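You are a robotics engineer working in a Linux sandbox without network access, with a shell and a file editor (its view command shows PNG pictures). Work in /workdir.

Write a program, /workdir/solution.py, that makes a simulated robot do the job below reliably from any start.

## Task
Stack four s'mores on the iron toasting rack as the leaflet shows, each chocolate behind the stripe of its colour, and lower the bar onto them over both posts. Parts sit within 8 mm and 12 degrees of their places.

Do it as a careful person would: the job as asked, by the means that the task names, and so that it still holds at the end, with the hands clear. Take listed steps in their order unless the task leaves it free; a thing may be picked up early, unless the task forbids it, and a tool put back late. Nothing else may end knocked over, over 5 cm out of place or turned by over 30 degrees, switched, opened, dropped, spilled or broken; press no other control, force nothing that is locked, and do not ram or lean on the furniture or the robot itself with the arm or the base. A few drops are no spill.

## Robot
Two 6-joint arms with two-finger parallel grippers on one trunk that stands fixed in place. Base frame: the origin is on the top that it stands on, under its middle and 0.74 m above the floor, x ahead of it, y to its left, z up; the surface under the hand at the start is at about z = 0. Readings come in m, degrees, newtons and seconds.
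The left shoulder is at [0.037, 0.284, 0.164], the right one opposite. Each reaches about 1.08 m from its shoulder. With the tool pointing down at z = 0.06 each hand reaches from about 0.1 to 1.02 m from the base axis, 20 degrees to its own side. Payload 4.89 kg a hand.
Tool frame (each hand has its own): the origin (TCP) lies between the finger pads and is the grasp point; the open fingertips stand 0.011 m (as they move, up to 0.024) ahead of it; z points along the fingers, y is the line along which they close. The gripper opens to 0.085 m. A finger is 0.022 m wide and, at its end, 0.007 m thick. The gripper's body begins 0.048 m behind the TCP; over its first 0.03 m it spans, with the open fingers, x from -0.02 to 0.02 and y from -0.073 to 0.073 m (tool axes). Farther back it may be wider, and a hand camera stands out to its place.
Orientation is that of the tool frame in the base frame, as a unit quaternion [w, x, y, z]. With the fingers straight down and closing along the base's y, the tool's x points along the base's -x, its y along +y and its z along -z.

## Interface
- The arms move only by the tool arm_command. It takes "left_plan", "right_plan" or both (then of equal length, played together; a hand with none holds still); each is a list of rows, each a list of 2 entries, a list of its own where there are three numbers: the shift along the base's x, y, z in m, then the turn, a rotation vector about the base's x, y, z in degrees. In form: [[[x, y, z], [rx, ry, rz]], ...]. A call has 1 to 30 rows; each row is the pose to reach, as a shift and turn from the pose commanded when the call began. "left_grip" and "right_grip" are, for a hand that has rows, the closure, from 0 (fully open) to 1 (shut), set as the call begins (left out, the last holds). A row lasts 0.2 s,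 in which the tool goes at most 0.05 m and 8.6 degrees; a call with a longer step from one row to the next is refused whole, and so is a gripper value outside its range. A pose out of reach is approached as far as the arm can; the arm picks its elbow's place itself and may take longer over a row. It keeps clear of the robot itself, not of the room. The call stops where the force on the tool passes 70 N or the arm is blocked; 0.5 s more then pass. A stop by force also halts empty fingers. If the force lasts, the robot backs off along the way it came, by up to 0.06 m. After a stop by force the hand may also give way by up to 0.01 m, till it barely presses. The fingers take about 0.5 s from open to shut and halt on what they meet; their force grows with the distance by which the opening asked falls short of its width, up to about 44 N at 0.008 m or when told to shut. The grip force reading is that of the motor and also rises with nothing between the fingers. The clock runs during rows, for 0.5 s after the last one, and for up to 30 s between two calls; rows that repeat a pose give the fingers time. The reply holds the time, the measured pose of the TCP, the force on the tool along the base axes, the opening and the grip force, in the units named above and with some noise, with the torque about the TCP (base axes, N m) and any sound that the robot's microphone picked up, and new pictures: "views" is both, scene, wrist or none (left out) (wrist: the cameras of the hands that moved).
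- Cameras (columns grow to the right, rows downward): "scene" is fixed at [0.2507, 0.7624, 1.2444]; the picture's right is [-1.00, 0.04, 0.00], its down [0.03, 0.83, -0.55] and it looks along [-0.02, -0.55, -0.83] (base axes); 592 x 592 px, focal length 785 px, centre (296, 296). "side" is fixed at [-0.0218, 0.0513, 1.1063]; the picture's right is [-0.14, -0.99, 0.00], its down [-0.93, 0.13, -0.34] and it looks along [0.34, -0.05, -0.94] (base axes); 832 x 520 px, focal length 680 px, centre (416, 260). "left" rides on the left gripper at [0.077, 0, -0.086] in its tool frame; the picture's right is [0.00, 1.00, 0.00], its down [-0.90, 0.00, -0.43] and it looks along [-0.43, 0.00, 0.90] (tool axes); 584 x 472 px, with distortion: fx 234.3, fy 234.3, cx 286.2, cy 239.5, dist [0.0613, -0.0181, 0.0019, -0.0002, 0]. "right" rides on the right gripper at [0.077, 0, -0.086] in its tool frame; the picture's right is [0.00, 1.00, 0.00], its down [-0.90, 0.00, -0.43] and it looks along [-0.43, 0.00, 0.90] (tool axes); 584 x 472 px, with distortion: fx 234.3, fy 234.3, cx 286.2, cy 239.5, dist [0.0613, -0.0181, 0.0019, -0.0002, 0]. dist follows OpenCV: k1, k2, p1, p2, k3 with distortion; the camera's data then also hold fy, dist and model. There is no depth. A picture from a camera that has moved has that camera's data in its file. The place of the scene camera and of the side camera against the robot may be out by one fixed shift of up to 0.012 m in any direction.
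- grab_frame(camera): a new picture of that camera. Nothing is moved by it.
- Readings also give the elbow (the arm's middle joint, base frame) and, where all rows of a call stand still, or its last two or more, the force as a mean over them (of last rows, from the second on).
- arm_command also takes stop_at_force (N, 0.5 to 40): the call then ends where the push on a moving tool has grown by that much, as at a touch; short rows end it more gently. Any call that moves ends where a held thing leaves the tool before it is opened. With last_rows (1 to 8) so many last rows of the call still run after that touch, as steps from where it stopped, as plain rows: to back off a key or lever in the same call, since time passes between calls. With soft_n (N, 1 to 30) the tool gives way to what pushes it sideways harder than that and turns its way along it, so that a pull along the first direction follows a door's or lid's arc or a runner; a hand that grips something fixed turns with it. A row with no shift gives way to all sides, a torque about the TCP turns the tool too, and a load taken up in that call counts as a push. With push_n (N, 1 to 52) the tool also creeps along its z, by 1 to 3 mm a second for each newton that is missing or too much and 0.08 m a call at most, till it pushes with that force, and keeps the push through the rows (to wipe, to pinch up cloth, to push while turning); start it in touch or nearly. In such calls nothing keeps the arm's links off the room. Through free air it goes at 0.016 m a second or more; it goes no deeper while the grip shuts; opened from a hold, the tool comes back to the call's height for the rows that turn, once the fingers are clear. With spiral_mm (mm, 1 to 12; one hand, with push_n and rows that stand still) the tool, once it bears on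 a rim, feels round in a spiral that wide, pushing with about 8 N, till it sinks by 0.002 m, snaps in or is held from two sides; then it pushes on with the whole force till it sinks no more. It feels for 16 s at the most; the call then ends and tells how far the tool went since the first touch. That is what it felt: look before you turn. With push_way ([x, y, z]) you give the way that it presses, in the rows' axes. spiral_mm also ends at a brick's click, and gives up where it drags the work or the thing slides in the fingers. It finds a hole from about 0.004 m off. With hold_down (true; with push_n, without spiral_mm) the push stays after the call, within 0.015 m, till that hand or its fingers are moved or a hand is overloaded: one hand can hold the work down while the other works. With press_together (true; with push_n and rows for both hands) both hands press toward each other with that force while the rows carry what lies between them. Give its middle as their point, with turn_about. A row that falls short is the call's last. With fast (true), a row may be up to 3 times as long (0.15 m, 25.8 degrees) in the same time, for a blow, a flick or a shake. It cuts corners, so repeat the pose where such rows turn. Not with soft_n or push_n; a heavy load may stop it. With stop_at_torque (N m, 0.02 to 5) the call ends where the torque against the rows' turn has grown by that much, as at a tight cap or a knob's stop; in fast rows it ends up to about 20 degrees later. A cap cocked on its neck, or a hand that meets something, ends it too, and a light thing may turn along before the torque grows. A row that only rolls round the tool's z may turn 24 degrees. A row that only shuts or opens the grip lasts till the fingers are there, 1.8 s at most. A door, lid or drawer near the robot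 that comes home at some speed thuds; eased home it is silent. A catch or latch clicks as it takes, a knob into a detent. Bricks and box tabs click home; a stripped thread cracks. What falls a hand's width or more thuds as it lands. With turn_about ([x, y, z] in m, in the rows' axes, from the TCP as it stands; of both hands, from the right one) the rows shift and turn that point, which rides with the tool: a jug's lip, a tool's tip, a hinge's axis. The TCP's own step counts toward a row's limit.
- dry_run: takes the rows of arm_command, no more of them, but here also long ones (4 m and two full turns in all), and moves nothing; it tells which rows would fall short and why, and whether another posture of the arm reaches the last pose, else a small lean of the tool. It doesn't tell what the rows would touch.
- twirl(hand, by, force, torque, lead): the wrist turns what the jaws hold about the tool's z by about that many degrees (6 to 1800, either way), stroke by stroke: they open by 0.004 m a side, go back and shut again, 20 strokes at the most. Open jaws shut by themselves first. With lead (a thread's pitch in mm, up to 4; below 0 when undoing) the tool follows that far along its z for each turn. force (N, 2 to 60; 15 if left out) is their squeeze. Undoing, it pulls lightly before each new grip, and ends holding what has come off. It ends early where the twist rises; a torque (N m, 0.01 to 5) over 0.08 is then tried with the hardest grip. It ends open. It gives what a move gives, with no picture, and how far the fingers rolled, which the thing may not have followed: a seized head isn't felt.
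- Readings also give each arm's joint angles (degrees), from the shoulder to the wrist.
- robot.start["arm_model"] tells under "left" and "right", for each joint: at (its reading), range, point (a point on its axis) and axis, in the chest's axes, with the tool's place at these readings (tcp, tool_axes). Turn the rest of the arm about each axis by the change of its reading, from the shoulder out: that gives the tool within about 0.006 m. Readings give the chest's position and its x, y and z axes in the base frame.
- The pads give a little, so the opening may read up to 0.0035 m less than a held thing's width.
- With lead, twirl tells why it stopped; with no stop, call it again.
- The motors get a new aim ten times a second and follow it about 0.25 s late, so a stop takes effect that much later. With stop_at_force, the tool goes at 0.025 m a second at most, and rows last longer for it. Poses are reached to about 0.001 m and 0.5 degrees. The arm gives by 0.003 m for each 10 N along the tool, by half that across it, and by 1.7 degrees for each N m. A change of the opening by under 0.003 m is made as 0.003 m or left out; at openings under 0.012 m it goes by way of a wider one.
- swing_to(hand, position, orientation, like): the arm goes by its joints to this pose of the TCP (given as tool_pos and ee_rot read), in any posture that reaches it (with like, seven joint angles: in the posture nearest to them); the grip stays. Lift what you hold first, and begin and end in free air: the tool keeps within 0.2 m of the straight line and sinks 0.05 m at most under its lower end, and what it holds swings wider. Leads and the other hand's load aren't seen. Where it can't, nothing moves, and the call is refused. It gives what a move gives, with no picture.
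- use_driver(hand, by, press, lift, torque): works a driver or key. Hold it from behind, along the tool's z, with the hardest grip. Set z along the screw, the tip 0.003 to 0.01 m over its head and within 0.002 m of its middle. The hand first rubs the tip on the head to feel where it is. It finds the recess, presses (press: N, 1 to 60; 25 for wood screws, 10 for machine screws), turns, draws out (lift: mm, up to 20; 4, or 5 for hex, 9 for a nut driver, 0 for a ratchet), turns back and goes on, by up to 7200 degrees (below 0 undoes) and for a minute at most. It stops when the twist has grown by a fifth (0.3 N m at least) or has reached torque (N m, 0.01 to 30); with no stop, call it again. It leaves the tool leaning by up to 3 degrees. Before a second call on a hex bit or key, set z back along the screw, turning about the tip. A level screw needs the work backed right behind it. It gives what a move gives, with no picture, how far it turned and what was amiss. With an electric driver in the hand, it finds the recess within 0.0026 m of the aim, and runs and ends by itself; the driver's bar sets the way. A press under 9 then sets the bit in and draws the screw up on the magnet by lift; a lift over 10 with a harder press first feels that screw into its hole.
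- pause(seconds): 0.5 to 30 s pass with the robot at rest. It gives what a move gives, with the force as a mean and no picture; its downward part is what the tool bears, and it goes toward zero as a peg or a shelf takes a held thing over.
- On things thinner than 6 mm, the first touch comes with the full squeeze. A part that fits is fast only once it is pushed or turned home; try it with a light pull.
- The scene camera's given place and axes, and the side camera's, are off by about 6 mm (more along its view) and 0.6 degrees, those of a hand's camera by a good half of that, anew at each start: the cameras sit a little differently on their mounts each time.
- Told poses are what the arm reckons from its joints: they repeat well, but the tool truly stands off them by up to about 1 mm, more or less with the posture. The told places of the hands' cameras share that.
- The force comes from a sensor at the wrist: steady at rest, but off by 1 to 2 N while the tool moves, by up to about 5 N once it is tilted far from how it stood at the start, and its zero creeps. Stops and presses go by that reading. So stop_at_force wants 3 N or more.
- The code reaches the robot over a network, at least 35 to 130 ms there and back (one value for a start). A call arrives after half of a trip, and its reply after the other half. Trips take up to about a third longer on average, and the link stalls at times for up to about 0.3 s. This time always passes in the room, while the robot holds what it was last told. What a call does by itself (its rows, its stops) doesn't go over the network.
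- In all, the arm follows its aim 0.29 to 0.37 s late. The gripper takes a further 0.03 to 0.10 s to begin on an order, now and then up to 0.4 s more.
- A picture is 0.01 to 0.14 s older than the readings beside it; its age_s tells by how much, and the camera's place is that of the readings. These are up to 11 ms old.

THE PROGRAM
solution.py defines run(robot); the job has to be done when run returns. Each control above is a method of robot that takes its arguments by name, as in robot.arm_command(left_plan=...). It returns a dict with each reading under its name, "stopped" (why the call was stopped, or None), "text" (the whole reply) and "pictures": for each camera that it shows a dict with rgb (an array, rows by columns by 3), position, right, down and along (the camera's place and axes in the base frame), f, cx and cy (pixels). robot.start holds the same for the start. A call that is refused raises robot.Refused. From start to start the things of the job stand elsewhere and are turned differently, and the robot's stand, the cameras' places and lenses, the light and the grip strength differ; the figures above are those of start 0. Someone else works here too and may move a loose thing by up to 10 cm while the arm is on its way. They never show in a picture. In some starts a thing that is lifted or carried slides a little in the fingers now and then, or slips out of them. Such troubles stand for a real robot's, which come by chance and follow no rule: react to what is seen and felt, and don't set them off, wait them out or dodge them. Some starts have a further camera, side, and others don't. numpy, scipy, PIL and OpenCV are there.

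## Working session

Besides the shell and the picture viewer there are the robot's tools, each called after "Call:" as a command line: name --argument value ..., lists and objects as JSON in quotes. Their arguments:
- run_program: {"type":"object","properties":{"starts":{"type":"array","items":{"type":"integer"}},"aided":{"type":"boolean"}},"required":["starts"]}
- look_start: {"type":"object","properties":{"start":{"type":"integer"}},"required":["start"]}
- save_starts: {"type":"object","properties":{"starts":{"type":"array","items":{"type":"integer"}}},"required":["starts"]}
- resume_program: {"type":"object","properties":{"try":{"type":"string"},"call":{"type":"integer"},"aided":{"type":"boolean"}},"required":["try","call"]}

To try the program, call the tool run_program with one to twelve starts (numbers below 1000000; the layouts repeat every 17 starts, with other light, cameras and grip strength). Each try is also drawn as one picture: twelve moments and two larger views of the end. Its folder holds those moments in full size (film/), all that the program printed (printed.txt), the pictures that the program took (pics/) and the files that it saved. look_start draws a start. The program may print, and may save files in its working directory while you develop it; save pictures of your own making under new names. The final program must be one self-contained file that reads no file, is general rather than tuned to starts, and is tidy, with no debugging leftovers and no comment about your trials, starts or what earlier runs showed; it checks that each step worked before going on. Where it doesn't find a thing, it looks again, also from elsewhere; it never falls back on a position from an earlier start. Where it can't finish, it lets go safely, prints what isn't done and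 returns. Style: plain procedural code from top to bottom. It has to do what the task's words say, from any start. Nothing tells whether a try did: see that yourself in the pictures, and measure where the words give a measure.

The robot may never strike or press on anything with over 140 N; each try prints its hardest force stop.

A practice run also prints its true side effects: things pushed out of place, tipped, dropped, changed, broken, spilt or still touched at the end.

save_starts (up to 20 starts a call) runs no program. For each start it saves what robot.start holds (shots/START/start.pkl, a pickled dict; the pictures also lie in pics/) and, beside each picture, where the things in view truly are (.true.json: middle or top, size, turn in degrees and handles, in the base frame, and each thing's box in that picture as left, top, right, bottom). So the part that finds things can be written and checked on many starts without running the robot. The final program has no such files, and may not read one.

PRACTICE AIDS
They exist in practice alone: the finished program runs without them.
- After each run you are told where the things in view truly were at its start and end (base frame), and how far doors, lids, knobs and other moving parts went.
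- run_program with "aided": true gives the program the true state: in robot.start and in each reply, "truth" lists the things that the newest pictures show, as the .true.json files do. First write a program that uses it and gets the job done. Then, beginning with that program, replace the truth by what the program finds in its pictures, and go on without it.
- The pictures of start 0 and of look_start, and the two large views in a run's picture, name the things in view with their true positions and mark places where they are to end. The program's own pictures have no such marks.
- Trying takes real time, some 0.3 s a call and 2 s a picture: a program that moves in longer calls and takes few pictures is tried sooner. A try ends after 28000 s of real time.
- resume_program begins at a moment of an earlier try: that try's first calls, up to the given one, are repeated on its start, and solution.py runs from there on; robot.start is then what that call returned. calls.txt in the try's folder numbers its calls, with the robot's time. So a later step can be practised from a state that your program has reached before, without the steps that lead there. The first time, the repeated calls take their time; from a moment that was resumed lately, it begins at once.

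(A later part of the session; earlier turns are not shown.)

```bash
cd /workdir && cat src/20_search.py src/30_arms.py
```

```text
# ---------------------------------------------------------------- finding things

# Level of a thing's pattern, level of its origin, size of a cell, least score, most guesses in a picture.
SEARCH = {"rack": (PLATE_TOP, 0, 0.003, 0.9, 1), "bar": (0.004, 0, 0.003, 0.55, 1), "leaflet": (0, 0, 0.004, 1.1, 1),
          "cracker": (0.0215, 0.0183, 0.00125, 0.9, 10), "chocolate": (0.021, 0.0185, 0.00125, 0.9, 6),
          "marshmallow": (0.015, 0.015, 0.002, 0.45, 6)}


def from_above(view, z, step, span=0.42):
    """The picture laid out on the level z around the camera: colours, where they hold, and the grid."""
    ticks = np.arange(-span, span, step)
    grid = np.stack(np.meshgrid(ticks + view["pose"][0, 3], ticks + view["pose"][1, 3], [z], indexing="ij"), -1)[:, :, 0]
    pixels = project(view, grid)
    return sample(view["rgb"], pixels), sample(view["free"], pixels) > 0.99, grid


def edge_field(colours, valid):
    """Edges as a doubled angle, of length near one wherever the contrast is clear."""
    level = cv2.blur(colours, (5, 5)) + 10
    gx, gy = (cv2.Sobel(colours, -1, *order) / (8 * level) for order in ((0, 1), (1, 0)))
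    energy = (gx * gx + gy * gy).mean(2)
    field = np.dstack([(gx * gx - gy * gy).mean(2), (2 * gx * gy).mean(2)]) / (energy + 0.03 ** 2)[..., None]
    return field * cv2.erode(valid.astype(np.uint8), np.ones((5, 5)))[..., None]


def mark_field(colours, valid, size, sign, contrast):
    """Marks narrower than size cells that are darker (sign -1) or lighter (1) than what surrounds them."""
    grey = sign * np.log(colours.mean(2) + 10)
    marks = cv2.morphologyEx(grey, cv2.MORPH_TOPHAT, np.ones((size, size), np.uint8))
    return np.minimum(marks / contrast, 1) * cv2.erode(valid.astype(np.uint8), np.ones((size + 2, size + 2)))


def rectangle(length, width, middle=(0, 0), count=120):
    """Points on a rectangle's sides with the angle of each side's normal."""
    corners = np.array([(1, -1), (1, 1), (-1, 1), (-1, -1), (1, -1)]) * (length / 2, width / 2) + middle
    return np.array([(*point, side * np.pi / 2) for side in range(4) for point in np.linspace(
        corners[side], corners[side + 1], max(2, round(count * (width, length)[side % 2] / (2 * length + 2 * width))))])


def best_places(score, grid, apart, least, count):
    """Cells of the highest separate peaks of a score."""
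    size = 2 * round(apart / (grid[1, 0, 0] - grid[0, 0, 0])) + 1
    rows, columns = np.nonzero((score >= cv2.dilate(score, np.ones((size, size)))) & (score > least))
    order = np.argsort(-score[rows, columns])[:count]
    return list(zip(rows[order], columns[order]))


def vote(field, grid, sides, marks, yaws):
    """Best score and yaw in each cell for a flat pattern of sides and weighted marks."""
    step = grid[1, 0, 0] - grid[0, 0, 0]
    half = int(np.linalg.norm(np.vstack([sides, marks])[:, :2], axis=1).max() / step) + 4
    layers = [np.pad(field[..., k].astype(np.float32), half) for k in range(3)]
    best, best_yaw = np.full(field.shape[:2], -9, np.float32), np.zeros(field.shape[:2])
    for yaw in yaws:
        doubled, score = 2 * (sides[:, 2] + np.radians(yaw)), 0
        for layer, points, weights in zip(layers, (sides, sides, marks),
                                          (np.cos(doubled) / len(sides), np.sin(doubled) / len(sides), marks[:, 2])):
            kernel = np.zeros((2 * half + 1, 2 * half + 1), np.float32)
            cells = np.round(points[:, :2] @ turn(z=yaw)[:2, :2].T / step).astype(int) + half
            np.add.at(kernel, tuple(cells.T), weights)
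            score = score + cv2.matchTemplate(layer, cv2.GaussianBlur(kernel, (0, 0), 0.6), cv2.TM_CCORR)
        best_yaw[score > best] = yaw
        best = np.maximum(best, score)
    return best, best_yaw


def weighted(plus, minus):
    return np.array([(*p, 1 / len(plus)) for p in plus] + [(*p, -1 / len(minus)) for p in minus])


def round_score(view, field, grid):
    """How well the silhouette of a standing marshmallow fits each cell."""
    step = grid[1, 0, 0] - grid[0, 0, 0]
    slant = (grid[..., :2] - view["pose"][:2, 3]) / (view["pose"][2, 3] - grid[0, 0, 2])
    cells = np.dstack(np.indices(grid.shape[:2]))
    field = cv2.GaussianBlur(field, (0, 0), 0.8)
    votes = []
    for normal in disc((0, 0, 0), 1, 24)[:, :2]:
        sweep = np.clip(4 * (slant @ normal), -1, 1)[..., None] * slant
        found = sample(field, (cells + (0.016 * normal + 0.012 * sweep) / step)[..., ::-1])
        votes.append(found @ np.float32([normal[0] ** 2 - normal[1] ** 2, 2 * normal[0] * normal[1]]))
    return np.mean(votes, 0)


def pattern(kind, view, colours, valid):
    """How a flat thing looks from above: its marks in the picture, its sides, its weighted marks, its yaws."""
    if kind == "cracker":
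        between = list(product((-0.021, -0.007, 0.007, 0.021), repeat=2))
        return (mark_field(colours, valid, 5, -1, 0.08), rectangle(0.055, 0.055), weighted(DOTS, between),
                np.arange(0, 90, 6))
    if kind == "chocolate":
        groove = np.linspace(-0.016, 0.016, 12)
        marks = weighted([(t, 0) for t in groove] + [(0, t) for t in groove],
                         list(product((-0.013, -0.007, 0.007, 0.013), repeat=2)))
        return mark_field(colours, valid, 7, -1, 0.2), rectangle(0.039, 0.039), marks, np.arange(0, 90, 7.5)
    if kind == "rack":
        along = [x + t for x in BAYS for t in np.linspace(-0.014, 0.014, 5)]
        brackets = [(x + a, b) for x in BAYS for a, b in product((-0.03, 0.03), repeat=2)]
        marks = weighted(brackets + [(x, STRIPE_Y) for x in along], [(x, -STRIPE_Y - 0.008) for x in along])
        return (mark_field(colours, valid, 7, 1, 0.3), rectangle(0.39, 0.094, (0, -0.005), 300), marks,
                np.arange(0, 360, 2.5))
    if kind == "bar":
        eyes = [(x + 0.0115 * np.cos(a), 0.0115 * np.sin(a), a) for x in POSTS for a in np.arange(0, 6.28, 0.16)]
        marks = weighted([(x, 0) for x in POSTS], [(x, 0) for x in BAYS]) * (1, 1, 0.3)
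        return (mark_field(colours, valid, 5, -1, 0.5), np.vstack([rectangle(0.33, 0.0166, count=200), eyes]), marks,
                np.arange(0, 180, 1.5))
    foot = np.linspace(-0.21, 0.21, 100)
    beside = [(0.012, side * y) for side in (-1, 1) for y in np.linspace(0.225, 0.26, 20)]
    white = np.minimum(colours.min(2) / np.percentile(view["rgb"].min(2), 95), 1) * valid
    return (white, np.column_stack([0 * foot, foot, 0 * foot]),
            weighted([(0.012, y) for y in foot], [(-0.012, y) for y in foot] + beside), np.arange(-45, 45, 2))


def guesses(view, kind, lift):
    """Rough poses at which one picture may show a thing of this kind, lying that much higher than usual."""
    level, middle, step, least, count = SEARCH[kind]
    colours, valid, grid = from_above(view, level + lift, step, min(0.45, 1.4 * view["pose"][2, 3]))
    field = edge_field(colours, valid)
    if kind == "marshmallow":
        score, yaw = round_score(view, field, grid), np.zeros(valid.shape)
    else:
        marked, *rest = pattern(kind, view, colours, valid)
        score, yaw = vote(np.dstack([field, marked]), grid, *rest)
    return [(score[cell], frame((*grid[cell][:2], middle + lift), turn(z=yaw[cell])))
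            for cell in best_places(score, grid, 0.02, least, count)]


def showing(views, pose, kind, share=0.55):
    """The views in which the gripper and the picture's border leave enough of a thing free."""
    points = apply(pose, np.vstack([body for body, _, _ in SHAPES[kind]]))
    return [view for view in views if sample(view["free"], project(view, points)[None]).mean() >= share]


def likeness(view, pose, kind):
    """How well a thing's outline, and its marks if it has any, lie on the edges in a picture, 0 to 1."""
    edges = find_edges(view, pose, SHAPES[kind], 2)
    if kind in ("cracker", "chocolate"):
        return np.sqrt(match(edges, edges["piece"] == 0) * match(edges, edges["piece"] > 0))
    return match(edges)


def stands_out(view, pose):
    """Share of a marshmallow's outline that is lighter inside than outside."""
    points, _ = outline(view, pose, SHAPES["marshmallow"][0][0], 0.003)
    inside, outside = sample(view["rgb"], project(view, apply(pose, [0.8 * points, 1.2 * points]))).mean(2)
    return np.mean(inside > outside + 5)


def quality(views, pose, kind, loose=False):
    """A thing's likeness in the two views that show it best; a loose marshmallow has to stand out, too."""
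    scores = sorted(likeness(view, pose, kind) * (stands_out(view, pose) if loose and kind == "marshmallow" else 1)
                    for view in views)[-2:]
    return np.mean(scores) * (1 if len(scores) == 2 else 0.9) if scores else 0.0


def levelled(pose):
    return frame(pose[:3, 3], turn(z=yaw_of(pose)))


def slide_to_fit(views, pose, kind, reaches=(8, 5, 3, 2)):
    """Refines a pose along the table only."""
    round_one = kind == "marshmallow" and tilt_of(pose) < 1
    return fit_pose(views, pose, SHAPES[kind], (0.004, 0.004, 0, 0, 0, 0 if round_one else 4), reaches)


def settle(views, pose, kind):
    """Fits a piece of food in all directions; where it stands level or on a known top, it is held to that."""
    pose = fit_pose(views, pose, SHAPES[kind], (0.004, 0.004, 0.004, 8, 8, 8), (3, 2))
    if tilt_of(pose) < (11 if kind == "marshmallow" else 5):
        pose = fit_pose(views, levelled(pose), SHAPES[kind], (0.004, 0.004, 0.004, 0, 0, 4), (2,))
        off = min(np.array([0, BOARD_TOP, RAIL_TOP]) + HEIGHT[kind] / 2 - pose[2, 3], key=abs)
        if abs(off) < 0.002:
            pose = slide_to_fit(views, shifted(pose, (0, 0, off)), kind, (2,))
    return pose


def work_out(views, view, guess, kind):
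    """Makes a pose that fits all views of a guess from one view."""
    shape, eye = SHAPES[kind], view["pose"][:3, 3]
    if kind not in HEIGHT:
        return fit_pose(views, guess, shape, (0.01, 0.01, 0, 0, 0, 3), (12, 8, 5, 3, 2))
    ray = (guess[:3, 3] - eye) / (guess[2, 3] - eye[2])
    on_ray = [shifted(guess, ray * lift) for lift in np.arange(-0.015, 0.025, 0.0075)]
    pose = max(on_ray, key=lambda trial: sum(match(find_edges(other, trial, shape, 3)) for other in views))
    pose = fit_pose(views, pose, shape, (0.005, 0.005, 0.005, 0, 0, 8), (5, 3))
    if kind == "marshmallow":
        axes = [np.eye(3)] + [turn(z=yaw) @ turn(y=90) for yaw in (0, 45, 90, 135)]
        tried = [fit_pose(views, frame(pose[:3, 3], rotation), shape, (0.004, 0.004, 0.004, 20, 20, 20), (4, 3))
                 for rotation in axes]
        pose = max(tried, key=lambda trial: sum(likeness(other, trial, kind) for other in views))
    return settle(views, pose, kind)


def find(views, kind, count, taken=(), lift=0.0):
    """Up to count things of a kind, apart from each other and from the known ones, given as kind and pose."""
    guessed = [(score, view, guess) for view in views for score, guess in guesses(view, kind, lift)]
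    found, tried = [], []
    for _, view, guess in sorted(guessed, key=lambda entry: -entry[0]):
        others = showing(views, guess, kind, 0.55 if kind in HEIGHT else 0.3)
        if len(found) == count or not others or any(gap(guess, other) < 0.008 for other in tried):
            continue
        tried.append(guess)
        pose = work_out(others, view, guess, kind)
        apart = all(gap(pose, other) > 0.024 or pose[2, 3] - other[2, 3] > (0.03 if name == kind else 0.005)
                    for name, other in [*taken, *((kind, other) for other in found)])
        if apart and pose[2, 3] > -0.001 and quality(others, pose, kind, loose=True) > 0.64:
            found.append(pose)
    return found


def brightness(views, pose, points):
    """Lightness of a patch in the view that has the least glare on it."""
    pixels = [(view, project(view, apply(pose, points))[None]) for view in views]
    return min((np.median(sample(view["rgb"], at)[..., 1]) for view, at in pixels
                if sample(view["free"], at).min() > 0.99), default=np.nan)


# ---------------------------------------------------------------- room for the arms and hands

SIDE = {"left": 1, "right": -1}

# Points on the things, for keeping the hand clear of them.
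SOLIDS = {
    "rack": np.vstack([lattice((x, 0, POST_TOP / 2), (0.007, 0.007, POST_TOP)) for x in POSTS]),
    "cracker": lattice((0, 0, 0), (0.056, 0.056, 0.0065)),
    "chocolate": lattice((0, 0, 0), (0.04, 0.04, 0.007)),
    "marshmallow": barrel(0, [(0.006, -0.015), (0.013, -0.015), (0.016, -0.009), (0.016, 0), (0.016, 0.009),
                              (0.013, 0.015), (0.006, 0.015)], 16),
    "bar": np.vstack([lattice((0, 0, HANDLE_TOP), (0.077, 0.018, 0)), lattice((0, 0, EYE_TOP), (0.38, 0.02, 0))]),
    "leaflet": lattice((0, 0, 0.15), (0, 0.42, 0.3), 0.012) @ turn(y=27).T,
    "trunk": lattice((0.05, 0, 0.07), (0.1, 0.1, 0.14), 0.02),
}


def arm_foot(hand):
    return np.array([0.06, 0.42 * SIDE[hand], 0.164])


def strain(hand, tool):
    """How near a pose brings the arm to its limits: 0 where it is easy, infinite where it can't be had."""
    wrist = tool[:3, 3] - 0.242 * tool[:3, 2] - arm_foot(hand)
    pan = np.arctan2(wrist[1], wrist[0]) + SIDE[hand] * np.arcsin(0.134 / max(np.hypot(*wrist[:2]), 0.135))
    ahead = np.array([np.cos(pan), np.sin(pan), 0])
    link = np.cross(tool[:3, 2], (-ahead[1], ahead[0], 0))
    link /= np.linalg.norm(link)
    forearm = wrist - 0.1 * link
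    near, roll = forearm @ ahead, np.degrees(np.arctan2(tool[:3, 1] @ link, -tool[:3, 0] @ link))
    used = np.array([(0.17 - near) / 0.065, (np.hypot(near, forearm[2]) - 0.76) / 0.045, (abs(roll) - 140) / 27,
                     (abs(np.degrees(pan)) - 65) / 60])
    return np.inf if used.max() > 1 else 3 * (np.maximum(used, 0) ** 2).sum()


def hand_boxes(width, opening):
    """Lowest and highest corners of the boxes that hold one half of a hand that closes from opening to width."""
    tip = tip_depth(width)
    return np.array([[(-0.011, width / 2, tip - 0.033), (0.011, opening / 2 + 0.008, tip)],
                     [(-0.016, width / 2, tip - 0.05), (0.016, opening / 2 + 0.026, tip - 0.033)],
                     [(-0.02, width / 2, -0.048), (0.02, min(opening / 2 + 0.04, 0.073), tip - 0.05)],
                     [(-0.02, 0, -0.08), (0.02, 0.073, -0.048)],
                     [(-0.057, 0, -0.125), (0.1, 0.028, -0.075)],
                     [(-0.048, 0, -0.3), (0.048, 0.048, -0.08)]])


def clearance(tool, boxes, points):
    """Least distance from the hand to the points, and from all but the pads to what lies flat on the table."""
    local = (points - tool[:3, 3]) @ tool[:3, :3]
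    local[:, 1] = np.abs(local[:, 1])
    local = local[(local[:, 1] < boxes[:, 1, 1].max() + 0.03) & (np.abs(local[:, 0]) < np.abs(boxes[..., 0]).max() + 0.03)]
    outside = np.maximum(boxes[:, 0] - local[:, None], local[:, None] - boxes[:, 1]).max(2)
    corners = boxes[1:6] * tool[2, :3]
    corners[..., 1] = -np.abs(corners[..., 1])
    return min(outside.min(initial=0.03), tool[2, 3] + corners.min(1).sum(1).min() - RAIL_TOP)


def stacked(world):
    """Kind and pose of each part on the rack."""
    return [(part["kind"], world["rack"] @ part["seat"]) for stack in world["stacks"] for part in stack]


def obstacles(world, without=None):
    bodies = [(thing["kind"], thing["pose"]) for thing in world["loose"] if thing is not without]
    bodies += [(kind, world[kind]) for kind in ("rack", "bar", "leaflet") if world[kind] is not None]
    return np.vstack([apply(pose, SOLIDS[kind]) for kind, pose in bodies + stacked(world) + [("trunk", frame())]])


# ---------------------------------------------------------------- moving

def tool_pose(world, hand):
    w, x, y, z = world["now"][hand + "_ee_rot"]
    return frame(world["now"][hand + "_tool_pos"], Rotation.from_quat([x, y, z, w]).as_matrix())


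def rows_of(start, path):
    return [[(pose[:3, 3] - start[:3, 3]).tolist(), turn_of(pose[:3, :3] @ start[:3, :3].T).tolist()] for pose in path]


def follow(world, paths, opening=None, look=False, **options):
    """Takes each hand along its poses; tells why the arms were stopped, if they were."""
    starts = {hand: tool_pose(world, hand) for hand in paths}
    count = max(len(path) for path in paths.values())
    paths = {hand: path + path[-1:] * (count - len(path)) for hand, path in paths.items()}
    for first in range(0, count, 28):
        orders = {hand + "_plan": rows_of(starts[hand], path[first:first + 28]) for hand, path in paths.items()}
        if opening is not None and first == 0:
            orders.update({hand + "_grip": 1 - opening / 0.085 for hand in paths})
        if look and first + 28 >= count:
            orders["views"] = "wrist"
        reply = world["robot"].arm_command(**orders, **options)
        world["now"].update(reply)
        if reply["stopped"]:
            return reply["stopped"]
        starts = {hand: path[min(first + 27, count - 1)] for hand, path in paths.items()}
    return None


def move(world, paths, opening=None, look=False):
    """Follows the paths through free air and checks that the hands got there; gives the views if asked."""
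    stopped = follow(world, {hand: path + path[-1:] * 2 for hand, path in paths.items()}, opening, look)
    if stopped:
        raise Trouble(f"the arm was stopped: {stopped}")
    for hand, path in paths.items():
        reached = tool_pose(world, hand)
        if (np.linalg.norm(reached[:3, 3] - path[-1][:3, 3]) > 0.006
                or np.linalg.norm(turn_of(reached[:3, :3] @ path[-1][:3, :3].T)) > 3):
            world["refused"].append((hand, path[-1]))
            raise Trouble(f"the {hand} arm fell short")
    return [view_of(world, hand) for hand in paths if look]


def view_of(world, hand):
    now, mount = world["now"], world["mounts"].get(hand, frame())
    return make_view(hand, now["pictures"][hand], tool_pose(world, hand), now[hand + "_grip_width"], mount)


def straight(a, b, step=0.02):
    """Poses on the line from a to b."""
    shift, twist = b[:3, 3] - a[:3, 3], turn_of(b[:3, :3] @ a[:3, :3].T)
    count = int(np.ceil(max(np.linalg.norm(shift) / step, np.linalg.norm(twist) / 4, 1)))
    return [frame(a[:3, 3] + shift * t, turn(*(twist * t)) @ a[:3, :3]) for t in np.arange(1, count + 1) / count]


def sweep(hand, a, b, extra_turn):
    """Poses from a to b on a curve round the arm's foot, starting and ending gently."""
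    def numbers(pose):
        x, y, z = pose[:3, 3] - arm_foot(hand)
        swing = np.cross((0, 0, -1), pose[:3, 2])
        swing *= np.degrees(np.arccos(min(1, -pose[2, 2]))) / (np.linalg.norm(swing) + 1e-9)
        heading = yaw_of(turn(*-swing) @ pose[:3, :3] @ pointing_down(0).T)
        return np.array([np.hypot(x, y), np.arctan2(y, x), z, heading, *swing])

    def pose_of(radius, bearing, z, heading, *swing):
        return frame(arm_foot(hand) + (radius * np.cos(bearing), radius * np.sin(bearing), z),
                     turn(*swing) @ pointing_down(heading))

    start = numbers(a)
    change = numbers(b) - start
    change[3] = wrap(change[3]) - np.sign(wrap(change[3])) * extra_turn
    length = np.linalg.norm(change[:3] * (1, start[0] + max(change[0], 0), 1))
    count = int(np.ceil(max(length / 0.04, (abs(change[3]) + np.linalg.norm(change[4:])) / 6.3, 1))) + 3
    pace = np.minimum(np.minimum(np.arange(count), np.arange(count)[::-1]) + 1, 4)
    return [pose_of(*(start + change * share)) for share in np.cumsum(pace) / pace.sum()]


def route(world, hand, a, b, boxes, without=None):
    """A path from a up, over the things on the table, and down to b."""
    points = obstacles(world, without)
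    for level, extra_turn in product((0.1, 0.125, 0.15, 0.2, 0.26, 0.33), (0, 360)):
        up, over = (raised(pose, max(0, level - pose[2, 3])) for pose in (a, b))
        across = sweep(hand, up, over, extra_turn)
        if all(strain(hand, pose) < np.inf and clearance(pose, boxes, points) > 0.014 for pose in across[2:-2]):
            return straight(a, up) + across + straight(over, b)
    return None


def travel(world, goals, opening=None, look=False):
    """Takes empty hands to their goals."""
    paths = {hand: route(world, hand, tool_pose(world, hand), goal, hand_boxes(0.03, 0.085))
             for hand, goal in goals.items()}
    if None in paths.values():
        raise Trouble("there is no clear way for the arm")
    return move(world, paths, opening, look)


def park(world, hand):
    goal = frame((0.36, 0.5 * SIDE[hand], 0.55), pointing_down(0))
    if np.linalg.norm(tool_pose(world, hand)[:3, 3] - goal[:3, 3]) > 0.02:
        travel(world, {hand: goal})


def other_hand(hand):
    return "left" if hand == "right" else "right"


def lower(world, hand, goal, look=False):
    """Comes down to a pose, slowly at the end and stopping at a touch; gives the height that is left."""
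    start = tool_pose(world, hand)
    over = raised(goal, max(start[2, 3] - goal[2, 3], 0))
    near = raised(goal, min(over[2, 3] - goal[2, 3], 0.008))
    path = straight(start, over, 0.004) + straight(over, near, 0.005) + straight(near, goal, 0.0016) + [goal]
    stopped = follow(world, {hand: path}, look=look, stop_at_force=3.5)
    return tool_pose(world, hand)[2, 3] - goal[2, 3], stopped


def set_fingers(world, hand, opening):
    follow(world, {hand: [tool_pose(world, hand)] * 2}, opening)
```

```bash
cd /workdir && cat src/40_survey.py src/50_stack.py
```

```text
# ---------------------------------------------------------------- the survey

# Rounds of camera stations: x, z and lean of both hands, y of the left and of the right one.
ROUNDS = ([(0.44, 0.25, 0, 0.42, -0.15), (0.44, 0.25, 0, 0.15, -0.42),
           (0.335, 0.22, 25, 0.15, -0.42), (0.335, 0.22, 25, 0.42, -0.15)],
          [(0.33, 0.24, 25, 0.56, -0.02), (0.35, 0.2, 12, 0.28, -0.28), (0.33, 0.24, 25, 0.02, -0.56),
           (0.46, 0.3, -10, 0.0, -0.56), (0.46, 0.3, -10, 0.29, -0.29), (0.46, 0.3, -10, 0.56, 0.0)])
GROOVE_FREE = [(x, y, 0.0035) for x, y in product((-0.012, -0.008, 0.008, 0.012), repeat=2)]


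def still_there(views, pose, kind, least=0.66):
    """A known thing's refined pose, or None where the views no longer show it there."""
    views = showing(views, pose, kind, 0.55 if kind in HEIGHT else 0.3) if pose is not None else []
    if not views:
        return None
    fitted = slide_to_fit(views, pose, kind, (4, 3, 2))
    return fitted if gap(fitted, pose) < 0.004 and quality(views, fitted, kind) > least else None


def lock_on(view, rack):
    """The rack's pose as one view has it, whose camera may sit a centimetre off."""
    trials = [fit_pose([view], rack @ frame((x, y, 0)), SHAPES["rack"], (0.004, 0.004, 0.004, 0.5, 0.5, 1), (8, 5, 3))
              for x, y in product((-0.01, 0, 0.01), (-0.012, -0.006, 0, 0.006, 0.012))]
    return max(trials, key=lambda trial: likeness(view, trial, "rack"))


def calibrate(world, hand, views):
    """Finds how a hand's camera truly sits, from pictures of the rack taken with the hand turned three ways."""
    park(world, other_hand(hand))
    outward = world["rack"][:2, 3] - arm_foot(hand)[:2]
    spot = arm_foot(hand)[:2] + outward * max(1, 0.3 / np.linalg.norm(outward))
    near = [travel(world, {hand: frame((spot[0] + ahead, spot[1], 0.16), pointing_down(yaw))}, look=True)[0]
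            for yaw, ahead in ((-90, 0.01), (0, 0.07), (90, 0.01))]
    used = near + showing([view for view in views if view["hand"] == hand], world["rack"], "rack", 0.45)
    sigma = np.array([0.004] * 3 + [0.5] * 3 + [0.006, 0.006, 1.5])
    stripes = np.array([(x, y, PLATE_TOP) for x in BAYS for y in (STRIPE_Y, -STRIPE_Y)])
    seen = [project(view, apply(lock_on(view, world["rack"]), stripes)) for view in near]

    def scenes(d):
        rack = nudged(world["rack"], np.array([d[6], d[7], 0, 0, 0, d[8]]))
        return [(dict(view, pose=view["told"] @ frame(d[:3], turn(*d[3:6]))), rack, SHAPES["rack"]) for view in used]

    def misses(d):
        return np.concatenate([d / sigma] + [(project(view, apply(rack, stripes)) - pixels).ravel()
                                             for (view, rack, _), pixels in zip(scenes(d), seen)])

    d = fit(scenes, sigma, (5, 4, 3, 2, 2), least_squares(misses, 0 * sigma, x_scale=sigma, loss="soft_l1").x)
    if min(likeness(view, rack, "rack") for view, rack, _ in scenes(d)[:3]) < 0.72:
        raise Trouble("the rack is not where it was seen")
    world["mounts"][hand], world["rack"] = frame(d[:3], turn(*d[3:6])), scenes(d)[0][1]
    views += near
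    for view in views:
        view["pose"] = view["told"] @ world["mounts"].get(view["hand"], frame())


def read_stripes(world, views):
    """Notes which bays take white chocolate: the two with the lighter stripes."""
    along = np.linspace(-0.014, 0.014, 8)
    shades = [brightness(views, world["rack"], [(x + t, STRIPE_Y, PLATE_TOP) for t in along]) for x in BAYS]
    if not np.sort(shades)[2] > 1.15 * np.sort(shades)[1] or np.isnan(shades).any():
        raise Trouble("the colours of the stripes can't be told apart")
    world["white_bays"] = [shade > np.median(shades) for shade in shades]


def missing(world, kind):
    known = [thing["kind"] for thing in world["loose"]] + [known_kind for known_kind, _ in stacked(world)]
    return 4 * LAYERS.count(kind) - known.count(kind)


def recheck_food(world, views):
    """Forgets the loose parts, and the tops of stacks, that are no longer where they were."""
    poses = [still_there(views, thing["pose"], thing["kind"]) for thing in world["loose"]]
    world["loose"] = [dict(thing, pose=pose, views=views) for thing, pose in zip(world["loose"], poses)
                      if pose is not None]
    for stack in world["stacks"]:
        shown = [still_there(views, world["rack"] @ part["seat"], part["kind"], 0.55) is not None for part in stack]
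        if any(shown) or len(stack) == 1:
            del stack[max(np.flatnonzero(shown) + 1, default=0):]


def find_food(world, views):
    """Adds the parts that are not known yet to the loose ones."""
    for lift, kind in product((0, -0.015, 0.025), HEIGHT):
        if missing(world, kind):
            taken = [(thing["kind"], thing["pose"]) for thing in world["loose"]] + stacked(world)
            for pose in find(views, kind, missing(world, kind), taken, lift):
                shade = brightness(views, pose, GROOVE_FREE)
                world["loose"].append({"kind": kind, "pose": pose, "views": views, "shade": shade})
    shades = sorted(thing["shade"] for thing in world["loose"] if thing["kind"] == "chocolate")
    if len(shades) == 4:
        world["white_above"] = np.sqrt(shades[1] * shades[2])


def rough_rack(views):
    """The rack's pose from the one view that shows it best, or None."""
    guessed = [(score, view, guess) for view in views for score, guess in guesses(view, "rack", 0)]
    score, view, guess = max(guessed, key=lambda entry: entry[0], default=(0, None, None))
    return work_out([view], view, guess, "rack") if score > 1.2 else None


def survey(world):
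    """Brings the knowledge of where things are up to date, looking from more places while any is missing."""
    views = []
    for stations in ROUNDS:
        for x, z, lean, *ys in stations:
            views += travel(world, {hand: frame((x, y, z), pointing_down(0, lean)) for hand, y in zip(SIDE, ys)},
                            0.085, look=True)
        if len(world["mounts"]) < len(SIDE):
            world["rack"] = rough_rack(views)
            if world["rack"] is None:
                continue
            for hand in SIDE:
                calibrate(world, hand, views)
            park(world, "right")
        for kind in ("leaflet", "rack", "bar"):
            world[kind] = still_there(views, world[kind], kind)
            if world[kind] is None:
                world[kind] = next(iter(find(views, kind, 1)), None)
        if world["rack"] is None:
            continue
        if world["white_bays"] is None:
            read_stripes(world, views)
        recheck_food(world, views)
        find_food(world, views)
        if world["bar"] is not None and not any(missing(world, kind) for kind in HEIGHT):
            break
    if world["rack"] is None:
        raise Trouble("the rack is not to be seen")


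# ---------------------------------------------------------------- planning a move

GRIP = {"cracker": 0.0535, "chocolate": 0.0375, "marshmallow": 0.027, "bar": 0.008}
PLAY = 0.012
LEANS = (0, 12, -12, 22, -22, 32, -32, 40, -40, 48, -48)
HOVER = 0.04


def seat(bay, layer):
    """Where a part belongs, in the rack's frame."""
    below = sum(HEIGHT[kind] for kind in LAYERS[:layer])
    return frame((BAYS[bay], 0, PLATE_TOP + below + HEIGHT[LAYERS[layer]] / 2))


def suits(world, thing, bay):
    """Whether a part is the one that a bay needs next."""
    stack = world["stacks"][bay]
    return (len(stack) < len(LAYERS) and thing["kind"] == LAYERS[len(stack)]
            and (thing["kind"] != "chocolate" or (thing["shade"] > world["white_above"]) == world["white_bays"][bay]))


def twins(pose, kind):
    """The poses in which a part fills the same room; the fingers are to close along the y axis of one of them."""
    if kind != "marshmallow" or tilt_of(pose) < 1:
        step = {"marshmallow": 30, "bar": 180}.get(kind, 90)
        return [pose @ frame(rotation=turn(z=yaw)) for yaw in range(0, 360, step)]
    level = np.cross((0, 0, 1), pose[:3, 2])
    level /= np.linalg.norm(level)
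    return [frame(pose[:3, 3], np.column_stack([np.cross(y, z), y, z]))
            for z in (pose[:3, 2], -pose[:3, 2]) for y in (level, -level)]


def hold(kind, lean):
    """The tool's pose in the frame of the part that it holds. The fingertips end above the part's underside."""
    axes = pointing_down(0, lean)
    if kind == "marshmallow":
        tips = 0.005 * axes[:, 2]
    else:
        underside = 0.005 if kind == "bar" else -HEIGHT[kind] / 2
        tips = np.array([0, 0, underside + 0.0005 + 0.011 * abs(axes[2, 0])])
    return frame(tips - tip_depth(WIDTH[kind]) * axes[:, 2], axes)


def burden(world, hand, tool, kind, points):
    """How awkward it is for a hand to grip or free a part at this pose; infinite where it can't."""
    lean = np.degrees(np.arccos(np.clip(-tool[2, 2], -1, 1)))
    cost = strain(hand, tool) + (lean / 15) ** 2 if lean < 63 else np.inf
    if cost == np.inf or any(hand == who and gap(tool, pose) < 0.015 and np.abs(tool - pose)[:3, :3].max() < 0.1
                             for who, pose in world["refused"]):
        return np.inf
    room = clearance(tool, hand_boxes(WIDTH[kind], WIDTH[kind] + PLAY), points)
    return cost + 600 * max(0.007 - room, 0) if room > 0 else np.inf


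def covered(pose, kind, points):
    """Whether something lies in the room of a part at this pose, or above it."""
    local = np.abs(apply(inverse(levelled(pose)), points[points[:, 2] > pose[2, 3]])[:, :2])
    reach = np.linalg.norm(local, axis=1) if kind == "marshmallow" else local.max(1)
    return bool((reach < WIDTH[kind] / 2 - 0.003).any())


def ways(world, kind, poses, points, crosswise=None):
    """For each hand and lean, the cost and the best of the poses. The fingers had best close along crosswise."""
    best = {}
    for hand, lean in product(SIDE, LEANS):
        grip = hold(kind, lean)
        costs = [burden(world, hand, pose @ grip, kind, points)
                 + (0 if crosswise is None else 3 - 3 * abs(pose[:3, 1] @ crosswise)) for pose in poses]
        best[hand, lean] = min(costs), poses[int(np.argmin(costs))]
    return best


def plan(world, layer):
    """The next move for a layer, chosen so that the moves that are left stay easy; None if there is none."""
    kind = LAYERS[layer]
    things = [thing for thing in world["loose"] if thing["kind"] == kind]
    bays = [bay for bay, stack in enumerate(world["stacks"]) if len(stack) == layer]
    picks = [ways(world, kind, twins(thing["pose"], kind), obstacles(world, thing)) for thing in things]
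    costs, moves = np.full((len(things), len(bays)), 1000.0), {}
    for column, bay in enumerate(bays):
        goal = world["rack"] @ seat(bay, layer)
        lying_there = min(things, key=lambda thing: gap(thing["pose"], goal), default=None)
        places = ways(world, kind, twins(goal, kind), obstacles(world, lying_there), world["rack"][:3, 1])
        for row, (thing, pick) in enumerate(zip(things, picks)):
            points = obstacles(world, thing)
            if suits(world, thing, bay) and not covered(goal, kind, points) and not covered(thing["pose"], kind, points):
                total = {way: pick[way][0] + places[way][0] + 0.5 * (way[0] != world["hand"]) for way in pick}
                way = min(total, key=total.get)
                costs[row, column] = min(total[way], 1000)
                moves[row, column] = {"thing": thing, "bay": bay, "hand": way[0], "hold": hold(kind, way[1]),
                                      "from": pick[way][1], "to": places[way][1]}
    chosen = min(zip(*linear_sum_assignment(costs)), key=lambda cell: costs[cell], default=None)
    return moves[chosen] if chosen and costs[chosen] < 1000 else None


def loaded_boxes(kind, grip):
    """The boxes of a hand with one more for the part that it holds."""
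    points = apply(inverse(grip), SOLIDS[kind])
    return np.concatenate([hand_boxes(WIDTH[kind], WIDTH[kind]), [[points.min(0), points.max(0)]]])


def can_do(world, job):
    """Whether the arm has a way to the part and on to its place; a pose that it lacks is noted as refused."""
    hand, thing = job["hand"], job["thing"]
    start = here = tool_pose(world, hand)
    path = []
    for end in ("from", "to"):
        tool = job[end] @ job["hold"]
        boxes = hand_boxes(0.03, 0.085) if end == "from" else loaded_boxes(thing["kind"], job["hold"])
        leg = route(world, hand, here, raised(tool, HOVER), boxes, thing if end == "to" else None)
        if leg:
            path += [leg[k] for k in np.linspace(0, len(leg) - 1, 10).astype(int)] + [tool]
        if not leg or "fall short" in world["robot"].dry_run(**{hand + "_plan": rows_of(start, path)})["text"]:
            world["refused"].append((hand, tool))
            return False
        here = raised(tool, HOVER)
    return True


# ---------------------------------------------------------------- stacking

def without_parts(view, parts):
    """A view in which the parts, given as kind and pose, are masked out."""
    free = view["free"].copy()
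    for kind, pose in parts:
        for body, _, _ in SHAPES[kind]:
            blot(view, free, apply(pose, body))
    return dict(view, free=free)


def see_rack(world, view, held=()):
    """The rack's pose in a view from just above it."""
    view = without_parts(view, stacked(world) + list(held))
    rack = fit_pose([view], world["rack"], SHAPES["rack"], (0.0005, 0.0005, 0, 0, 0, 0.1), (4, 3, 2))
    if likeness(view, rack, "rack") < 0.55 or gap(rack, world["rack"]) > 0.003:
        raise Trouble("the rack has moved")
    return rack


def see_again(view, pose, kind, within):
    """A part's pose in a view from close by, where it is about where it should be."""
    seen = slide_to_fit([view], pose, kind)
    if likeness(view, seen, kind) < 0.6 or gap(seen, pose) > within:
        raise Trouble(f"the {kind} is not where it was")
    return seen


def pick_up(world, job):
    """Grips a part and lifts it; notes the tool pose at which it can be put back."""
    hand, thing, kind = job["hand"], job["thing"], job["thing"]["kind"]
    view, = travel(world, {hand: raised(job["from"] @ job["hold"], HOVER)}, WIDTH[kind] + PLAY, look=True)
    pose = see_again(view, job["from"], kind, 0.01)
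    pose = settle(showing(thing["views"], pose, kind) + [view], job["from"], kind)
    pose = see_again(view, min(twins(pose, kind), key=lambda twin: np.abs(twin - job["from"]).sum()), kind, 0.003)
    left, _ = lower(world, hand, pose @ job["hold"], look=True)
    if left > (0.008 if kind == "marshmallow" else 0.002):
        world["refused"].append((hand, pose @ job["hold"]))
        raise Trouble(f"the fingers met something beside the {kind}")
    thing["pose"] = pose = see_again(view_of(world, hand), pose, kind, 0.003)
    set_fingers(world, hand, GRIP[kind])
    tool = tool_pose(world, hand)
    world["held"] = {"hand": hand, "kind": kind, "back": tool, "hold": job["hold"]}
    if not holding(world):
        raise Trouble(f"the fingers missed the {kind}")
    job["hold"] = inverse(shifted(pose, tool[:3, 1] * ((tool[:3, 3] - pose[:3, 3]) @ tool[:3, 1]))) @ tool


def holding(world):
    held = world["held"]
    return world["now"][held["hand"] + "_grasp_force"] > 0.8


def let_go(world, look=False):
    """Opens the fingers and draws the hand back."""
    hand, kind = world["held"]["hand"], world["held"]["kind"]
    set_fingers(world, hand, WIDTH[kind] + PLAY)
    world["held"] = None
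    tool = tool_pose(world, hand)
    return move(world, {hand: straight(tool, raised(tool, HOVER), 0.01)}, look=look)


def nearest_twin(goal, pose, kind):
    """The goal, turned about the vertical to that of its twins which is nearest to the pose."""
    off = wrap(yaw_of(pose) - yaw_of(goal))
    return goal @ frame(rotation=turn(z=off if kind == "marshmallow" else 90 * round(off / 90)))


def see_in_hand(view, expected, kind):
    """The pose of the part between the fingers."""
    pose = fit_pose([view], expected, SHAPES[kind], (0.003, 0.003, 0.002, 0, 0, 0), (8, 5, 3, 2))
    if likeness(view, pose, kind) < 0.55:
        raise Trouble(f"the {kind} has slipped in the fingers")
    return pose


def set_down(world, job, layer):
    """Carries the held part to its bay, sets it down there and gives its pose as seen afterwards."""
    hand, thing, kind = job["hand"], job["thing"], job["thing"]["kind"]
    path = route(world, hand, tool_pose(world, hand), raised(job["to"] @ job["hold"], HOVER),
                 loaded_boxes(kind, job["hold"]), thing)
    if not path:
        raise Trouble("there is no clear way to the rack")
    view, = move(world, {hand: path}, look=True)
    if not holding(world):
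        raise Trouble(f"the {kind} has slipped out of the fingers")
    pose = see_in_hand(view, view["tool"] @ inverse(job["hold"]), kind)
    goal = nearest_twin(see_rack(world, view, [(kind, pose)]) @ seat(job["bay"], layer), pose, kind)
    left, _ = lower(world, hand, raised(goal, 0.0005) @ inverse(pose) @ view["tool"])
    if left > 0.003:
        raise Trouble(f"the {kind} met something above its place")
    thing["pose"] = goal
    view, = let_go(world, look=True)
    thing.update(pose=see_again(view, goal, kind, 0.012), views=[view])


def accept(world, thing):
    """Counts a loose part as stacked if it sits well on a bay that needs it."""
    local = inverse(world["rack"]) @ thing["pose"]
    for bay, stack in enumerate(world["stacks"]):
        if suits(world, thing, bay):
            goal = seat(bay, len(stack))
            if (gap(local, goal) < 0.005 and abs(local[2, 3] - goal[2, 3]) < 0.002 and tilt_of(local) < 1
                    and (thing["kind"] == "marshmallow" or abs(wrap(yaw_of(local), 90)) < 7)):
                stack.append(dict(thing, seat=local))
                world["loose"] = [other for other in world["loose"] if other is not thing]


def stack_all(world):
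    """Builds the four s'mores, one layer on all of them before the next."""
    for thing in sorted(world["loose"], key=lambda thing: thing["pose"][2, 3]):
        accept(world, thing)
    for _ in range(80):
        layer = min(len(stack) for stack in world["stacks"])
        if layer == len(LAYERS):
            return
        job = plan(world, layer)
        if job is None:
            raise Trouble(f"no {LAYERS[layer]} can be brought to the rack")
        park(world, other_hand(job["hand"]))
        if can_do(world, job):
            world["hand"] = job["hand"]
            pick_up(world, job)
            set_down(world, job, layer)
            accept(world, job["thing"])
    raise Trouble("the parts do not stay in their places")
```

```bash
cd /workdir && cat src/70_run.py src/90_debug.py lib.py ed.py; ls runs runs/008*; ls pics | head
```

```text
# ---------------------------------------------------------------- the job

def recover(world):
    """Puts back what a hand still holds, and takes both hands out of the way."""
    held = world["held"]
    if held and holding(world):
        hand, back = held["hand"], held["back"]
        path = route(world, hand, tool_pose(world, hand), raised(back, HOVER), loaded_boxes(held["kind"], held["hold"]))
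        if path:
            follow(world, {hand: path})
        lower(world, hand, back)
    if held:
        let_go(world)
    for hand in (world["hand"], other_hand(world["hand"])):
        park(world, hand)


def run(robot):
    world = {"robot": robot, "now": dict(robot.start), "mounts": {}, "refused": [], "hand": "left", "held": None,
             "rack": None, "bar": None, "leaflet": None, "loose": [], "stacks": [[] for _ in BAYS],
             "white_bays": None, "white_above": 90}
    for attempt in range(4):
        try:
            if attempt:
                recover(world)
            survey(world)
            stack_all(world)
            recover(world)
            print("Done.")
            return
        except Trouble as trouble:
            print(f"Starting over from a new survey: {trouble}.")


# ======== DEVELOPMENT ONLY
import time, pickle, functools, traceback
np.set_printoptions(precision=1, suppress=True, linewidth=200)
_T0 = time.time(); _LOG = []; _W = {}
_print = print; _TXT = []
def _p(*a): _TXT.append(' '.join(map(str, (f"[{time.time()-_T0:4.0f}s t={_W['w']['now']['t']:.0f}]", *a))))
def print(*a): _print(*a); _p('!!!', *a)
def _f(P): return None if P is None else f"({P[0,3]*1e3:.1f},{P[1,3]*1e3:.1f},{P[2,3]*1e3:.1f} yaw {yaw_of(P):.1f} tilt {tilt_of(P):.0f})"
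def _wrap(name, after=None, before=None):
    f = globals()[name]
    def g(*a, **k):
        if before: before(*a, **k)
        r = f(*a, **k)
        if after: after(r, *a, **k)
        return r
    globals()[name] = g
def _truth(P, kind):
    n = {'rack': 'iron', 'cracker': 'graham', 'chocolate': 'choc', 'marshmallow': 'marsh', 'bar': 'bar'}[kind]
    T = [t for t in _W['w']['now'].get('truth') or [] if n in t['name']]
    if not T: return ''
    t = min(T, key=lambda t: np.linalg.norm(P[:3, 3] - t['centre']))
    return f" TRUTH-est {(t['centre']-P[:3,3])*1e3} yaw {wrap(t['yaw']-yaw_of(P),90):.1f} tilt {t['tilt']}"
def _view(r, world, hand):
    r['id'] = len(_LOG)
    p = world['now']['pictures'][hand]
    _LOG.append(dict(hand=hand, picture={k: v for k, v in p.items() if k != 'rgb'}, png=cv2.imencode('.png', p['rgb'])[1], tool=r['tool'],
                     opening=world['now'][hand + '_grip_width'], truth=world['now'].get('truth'), t=world['now']['t'], notes=[]))
_wrap('view_of', _view)
def _note(view, *a): _LOG[view['id']]['notes'].append(a)
_wrap('survey', lambda r, w: _p('survey: rack', _f(w['rack']), 'bar', _f(w['bar']), 'leaflet', _f(w['leaflet']), 'white', w['white_bays'], 'stacks', [len(s) for s in w['stacks']], '\n   ' + '\n   '.join(f"{t['kind']} {_f(t['pose'])} {t['shade']:.0f}" for t in w['loose'])), lambda w: _W.update(w=w))
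_wrap('calibrate', lambda r, w, h, v: _p('calibrated', h, w['mounts'][h][:3, 3] * 1e3, turn_of(w['mounts'][h][:3, :3]), _f(w['rack'])))
_wrap('can_do', lambda r, w, j: _p('JOB' if r else 'refused', j['hand'], j['thing']['kind'], _f(j['from']), '-> bay', j.get('bay'), _f(j['to']), 'lean', round(tilt_of(j['hold']))))
_wrap('lower', lambda r, w, h, g, **k: _p('  lowered: left %.1f' % (r[0] * 1e3), r[1], 'off', (tool_pose(w, h)[:3, 3] - g[:3, 3]) * 1e3, 'F', w['now'][h + '_force']))
_wrap('set_fingers', lambda r, w, h, o: _p('  fingers', o, w['now'][h + '_grip_width'], w['now'][h + '_grasp_force'], 'F', w['now'][h + '_force']))
def _again(view, pose, kind, within):
    s = slide_to_fit([view], pose, kind); _note(view, 'again', kind, pose, within)
    _p('  see', view['id'], (s[:3, 3] - pose[:3, 3]) * 1e3, 'yaw %.1f like %.2f' % (wrap(yaw_of(s) - yaw_of(pose)), likeness(view, s, kind)), _truth(s, kind))
_wrap('see_again', None, _again)
_wrap('see_in_hand', lambda r, v, e, kind: _p('  in hand', v['id'], (r[:3, 3] - e[:3, 3]) @ v['tool'][:3, :3] * 1e3, 'tilt %.1f like %.2f' % (tilt_of(r), likeness(v, r, kind)), 'grip', _W['w']['now'][v['hand'] + '_grasp_force'], _truth(r, kind)), lambda v, e, kind: _note(v, 'hand', kind, e))
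_wrap('see_rack', lambda r, w, v, held=(): _p('  rack', (r[:3, 3] - w['rack'][:3, 3]) * 1e3, '%.2f like %.2f' % (yaw_of(r) - yaw_of(w['rack']), likeness(without_parts(v, stacked(w) + list(held)), r, 'rack'))), lambda w, v, held=(): _note(v, 'rack', w['rack'], stacked(w) + list(held)))
_run = run
class _Robot:
    def __init__(s, r): s.r = r; s.start = r.start
    def __getattr__(s, n): return getattr(s.r, n)
    def dry_run(s, **k):
        r = s.r.dry_run(**k)
        if 'short' in r['text']: _p('  dry:', r['text'][:230])
        return r
_wrap('holding', lambda r, w: r or _p('  not holding', w['now'][w['held']['hand'] + '_grasp_force'], w['now'][w['held']['hand'] + '_grip_width']))
def run(robot):
    robot = _Robot(robot)
    try:
        _run(robot)
    except Exception:
        print(traceback.format_exc())
    w = {k: v for k, v in _W['w'].items() if k not in ('robot', 'now')}
    for t in w['loose'] + sum(w['stacks'], []): t.pop('views', None)
    pickle.dump((_LOG, w), open('log.pkl', 'wb'))
    _p('end')
    open('log.txt', 'w').write('\n'.join(_TXT) + '\n')
import glob
for _f in sorted(glob.glob('/workdir/src/[0-8]*.py')): exec(compile(open(_f).read(),_f,'exec'))
import dev,mont,time,pickle
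np.set_printoptions(precision=2,suppress=True,linewidth=170)
def tool(S,h): q=S[h+'_ee_rot']; return frame(S[h+'_tool_pos'],Rotation.from_quat([*q[1:],q[0]]).as_matrix())
CAL=pickle.load(open('/workdir/cal.pkl','rb'))
def data(calibrated=True,only=None):
    for s,f in dev.runs():
        if (calibrated and s<30) or (only and s not in only): continue
        st,L,T=dev.getlog(f)
        V=[dict(make_view(h,p,tool(S,h),S[h+'_grip_width'],CAL[s,h][0] if calibrated else np.eye(4)),tag=tag,hand=h) for tag,h,S,p,tr in L]
        yield s,V,T
def draw(v,pose,shape,im=None,k=1,col=(255,0,0)):
    if im is None: im=cv2.resize(v['rgb'].astype(np.uint8),None,fx=k,fy=k,interpolation=cv2.INTER_CUBIC)
    for b,_,sp in shape:
        p,n=outline(v,pose,b,sp/2)
        for q in (project(v,apply(pose,p))+0.5)*k-0.5: cv2.circle(im,tuple(np.round(q).astype(int)),0,col,-1)
    return im
def patch(v,pose,z,hx,hy,res):
    g=np.stack(np.meshgrid(np.arange(-hx,hx,res),-np.arange(-hy,hy,res),[z]),-1)[:,:,0]
    return sample(v['rgb'],project(v,apply(pose,g))).clip(0,255).astype(np.uint8)
def crop(v,pose,shape,half=50,k=3):
    im=draw(v,pose,shape,k=k); c=(project(v,pose[:3,3])*k).astype(int); h=half*k
    im=cv2.copyMakeBorder(im,h,h,h,h,0); c=np.clip(c,0,[584*k,472*k]); return im[c[1]:c[1]+2*h,c[0]:c[0]+2*h,::-1].copy()
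def runlog(run):
    L,w=pickle.load(open(glob.glob(f'/workdir/runs/{run}*/log.pkl')[0],'rb'))
    V=[]
    for i,e in enumerate(L):
        p=dict(e['picture'],rgb=cv2.imdecode(e['png'],1))
        V.append(dict(make_view(e['hand'],p,e['tool'],e['opening'],w['mounts'].get(e['hand'],np.eye(4))),id=i,notes=e['notes'],truth=e['truth'],t=e['t'],opening=e['opening']))
    return V,w
def sheet(ims,cols,out='v/a.png',k=1):
    ims=list(ims)+[np.zeros_like(ims[0])]*(-len(ims)%cols)
    im=np.vstack([np.hstack(ims[i:i+cols]) for i in range(0,len(ims),cols)])
    cv2.imwrite(out,cv2.resize(im,None,fx=k,fy=k,interpolation=cv2.INTER_AREA))
def bgr(v): return v['rgb'].astype(np.uint8)[:,:,::-1]
def sub(f,a,b):
    p='/workdir/src/'+f; s=open(p).read()
    assert s.count(a)==1,(f,a,s.count(a))
    open(p,'w').write(s.replace(a,b))
def between(f,a,b,new):
    p='/workdir/src/'+f; s=open(p).read()
    i=s.index(a); j=s.index(b,i) if b else len(s)
    open(p,'w').write(s[:i]+new+s[j:])
runs:
002_start0
003_start0
004_start0
005_start19
005_start24
006_start34
006_start35
006_start37
006_start39
006_start41
006_start43
006_start44
006_start47
006_start48
006_start49
007_start43
007_start47
008_start37
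008_start41
008_start43
008_start44
008_start47
008_start48

runs/008_start37:
calls.txt
film
film.png
log.pkl
log.txt
pics
printed.txt
solution.py

runs/008_start41:
calls.txt
film
film.png
log.pkl
log.txt
pics
printed.txt
solution.py

runs/008_start43:
calls.txt
film
film.png
log.pkl
log.txt
pics
printed.txt
solution.py

runs/008_start44:
calls.txt
film
film.png
log.pkl
log.txt
pics
printed.txt
solution.py

runs/008_start47:
calls.txt
film
film.png
log.pkl
log.txt
pics
printed.txt
solution.py

runs/008_start48:
calls.txt
film
film.png
log.pkl
log.txt
pics
printed.txt
solution.py
```

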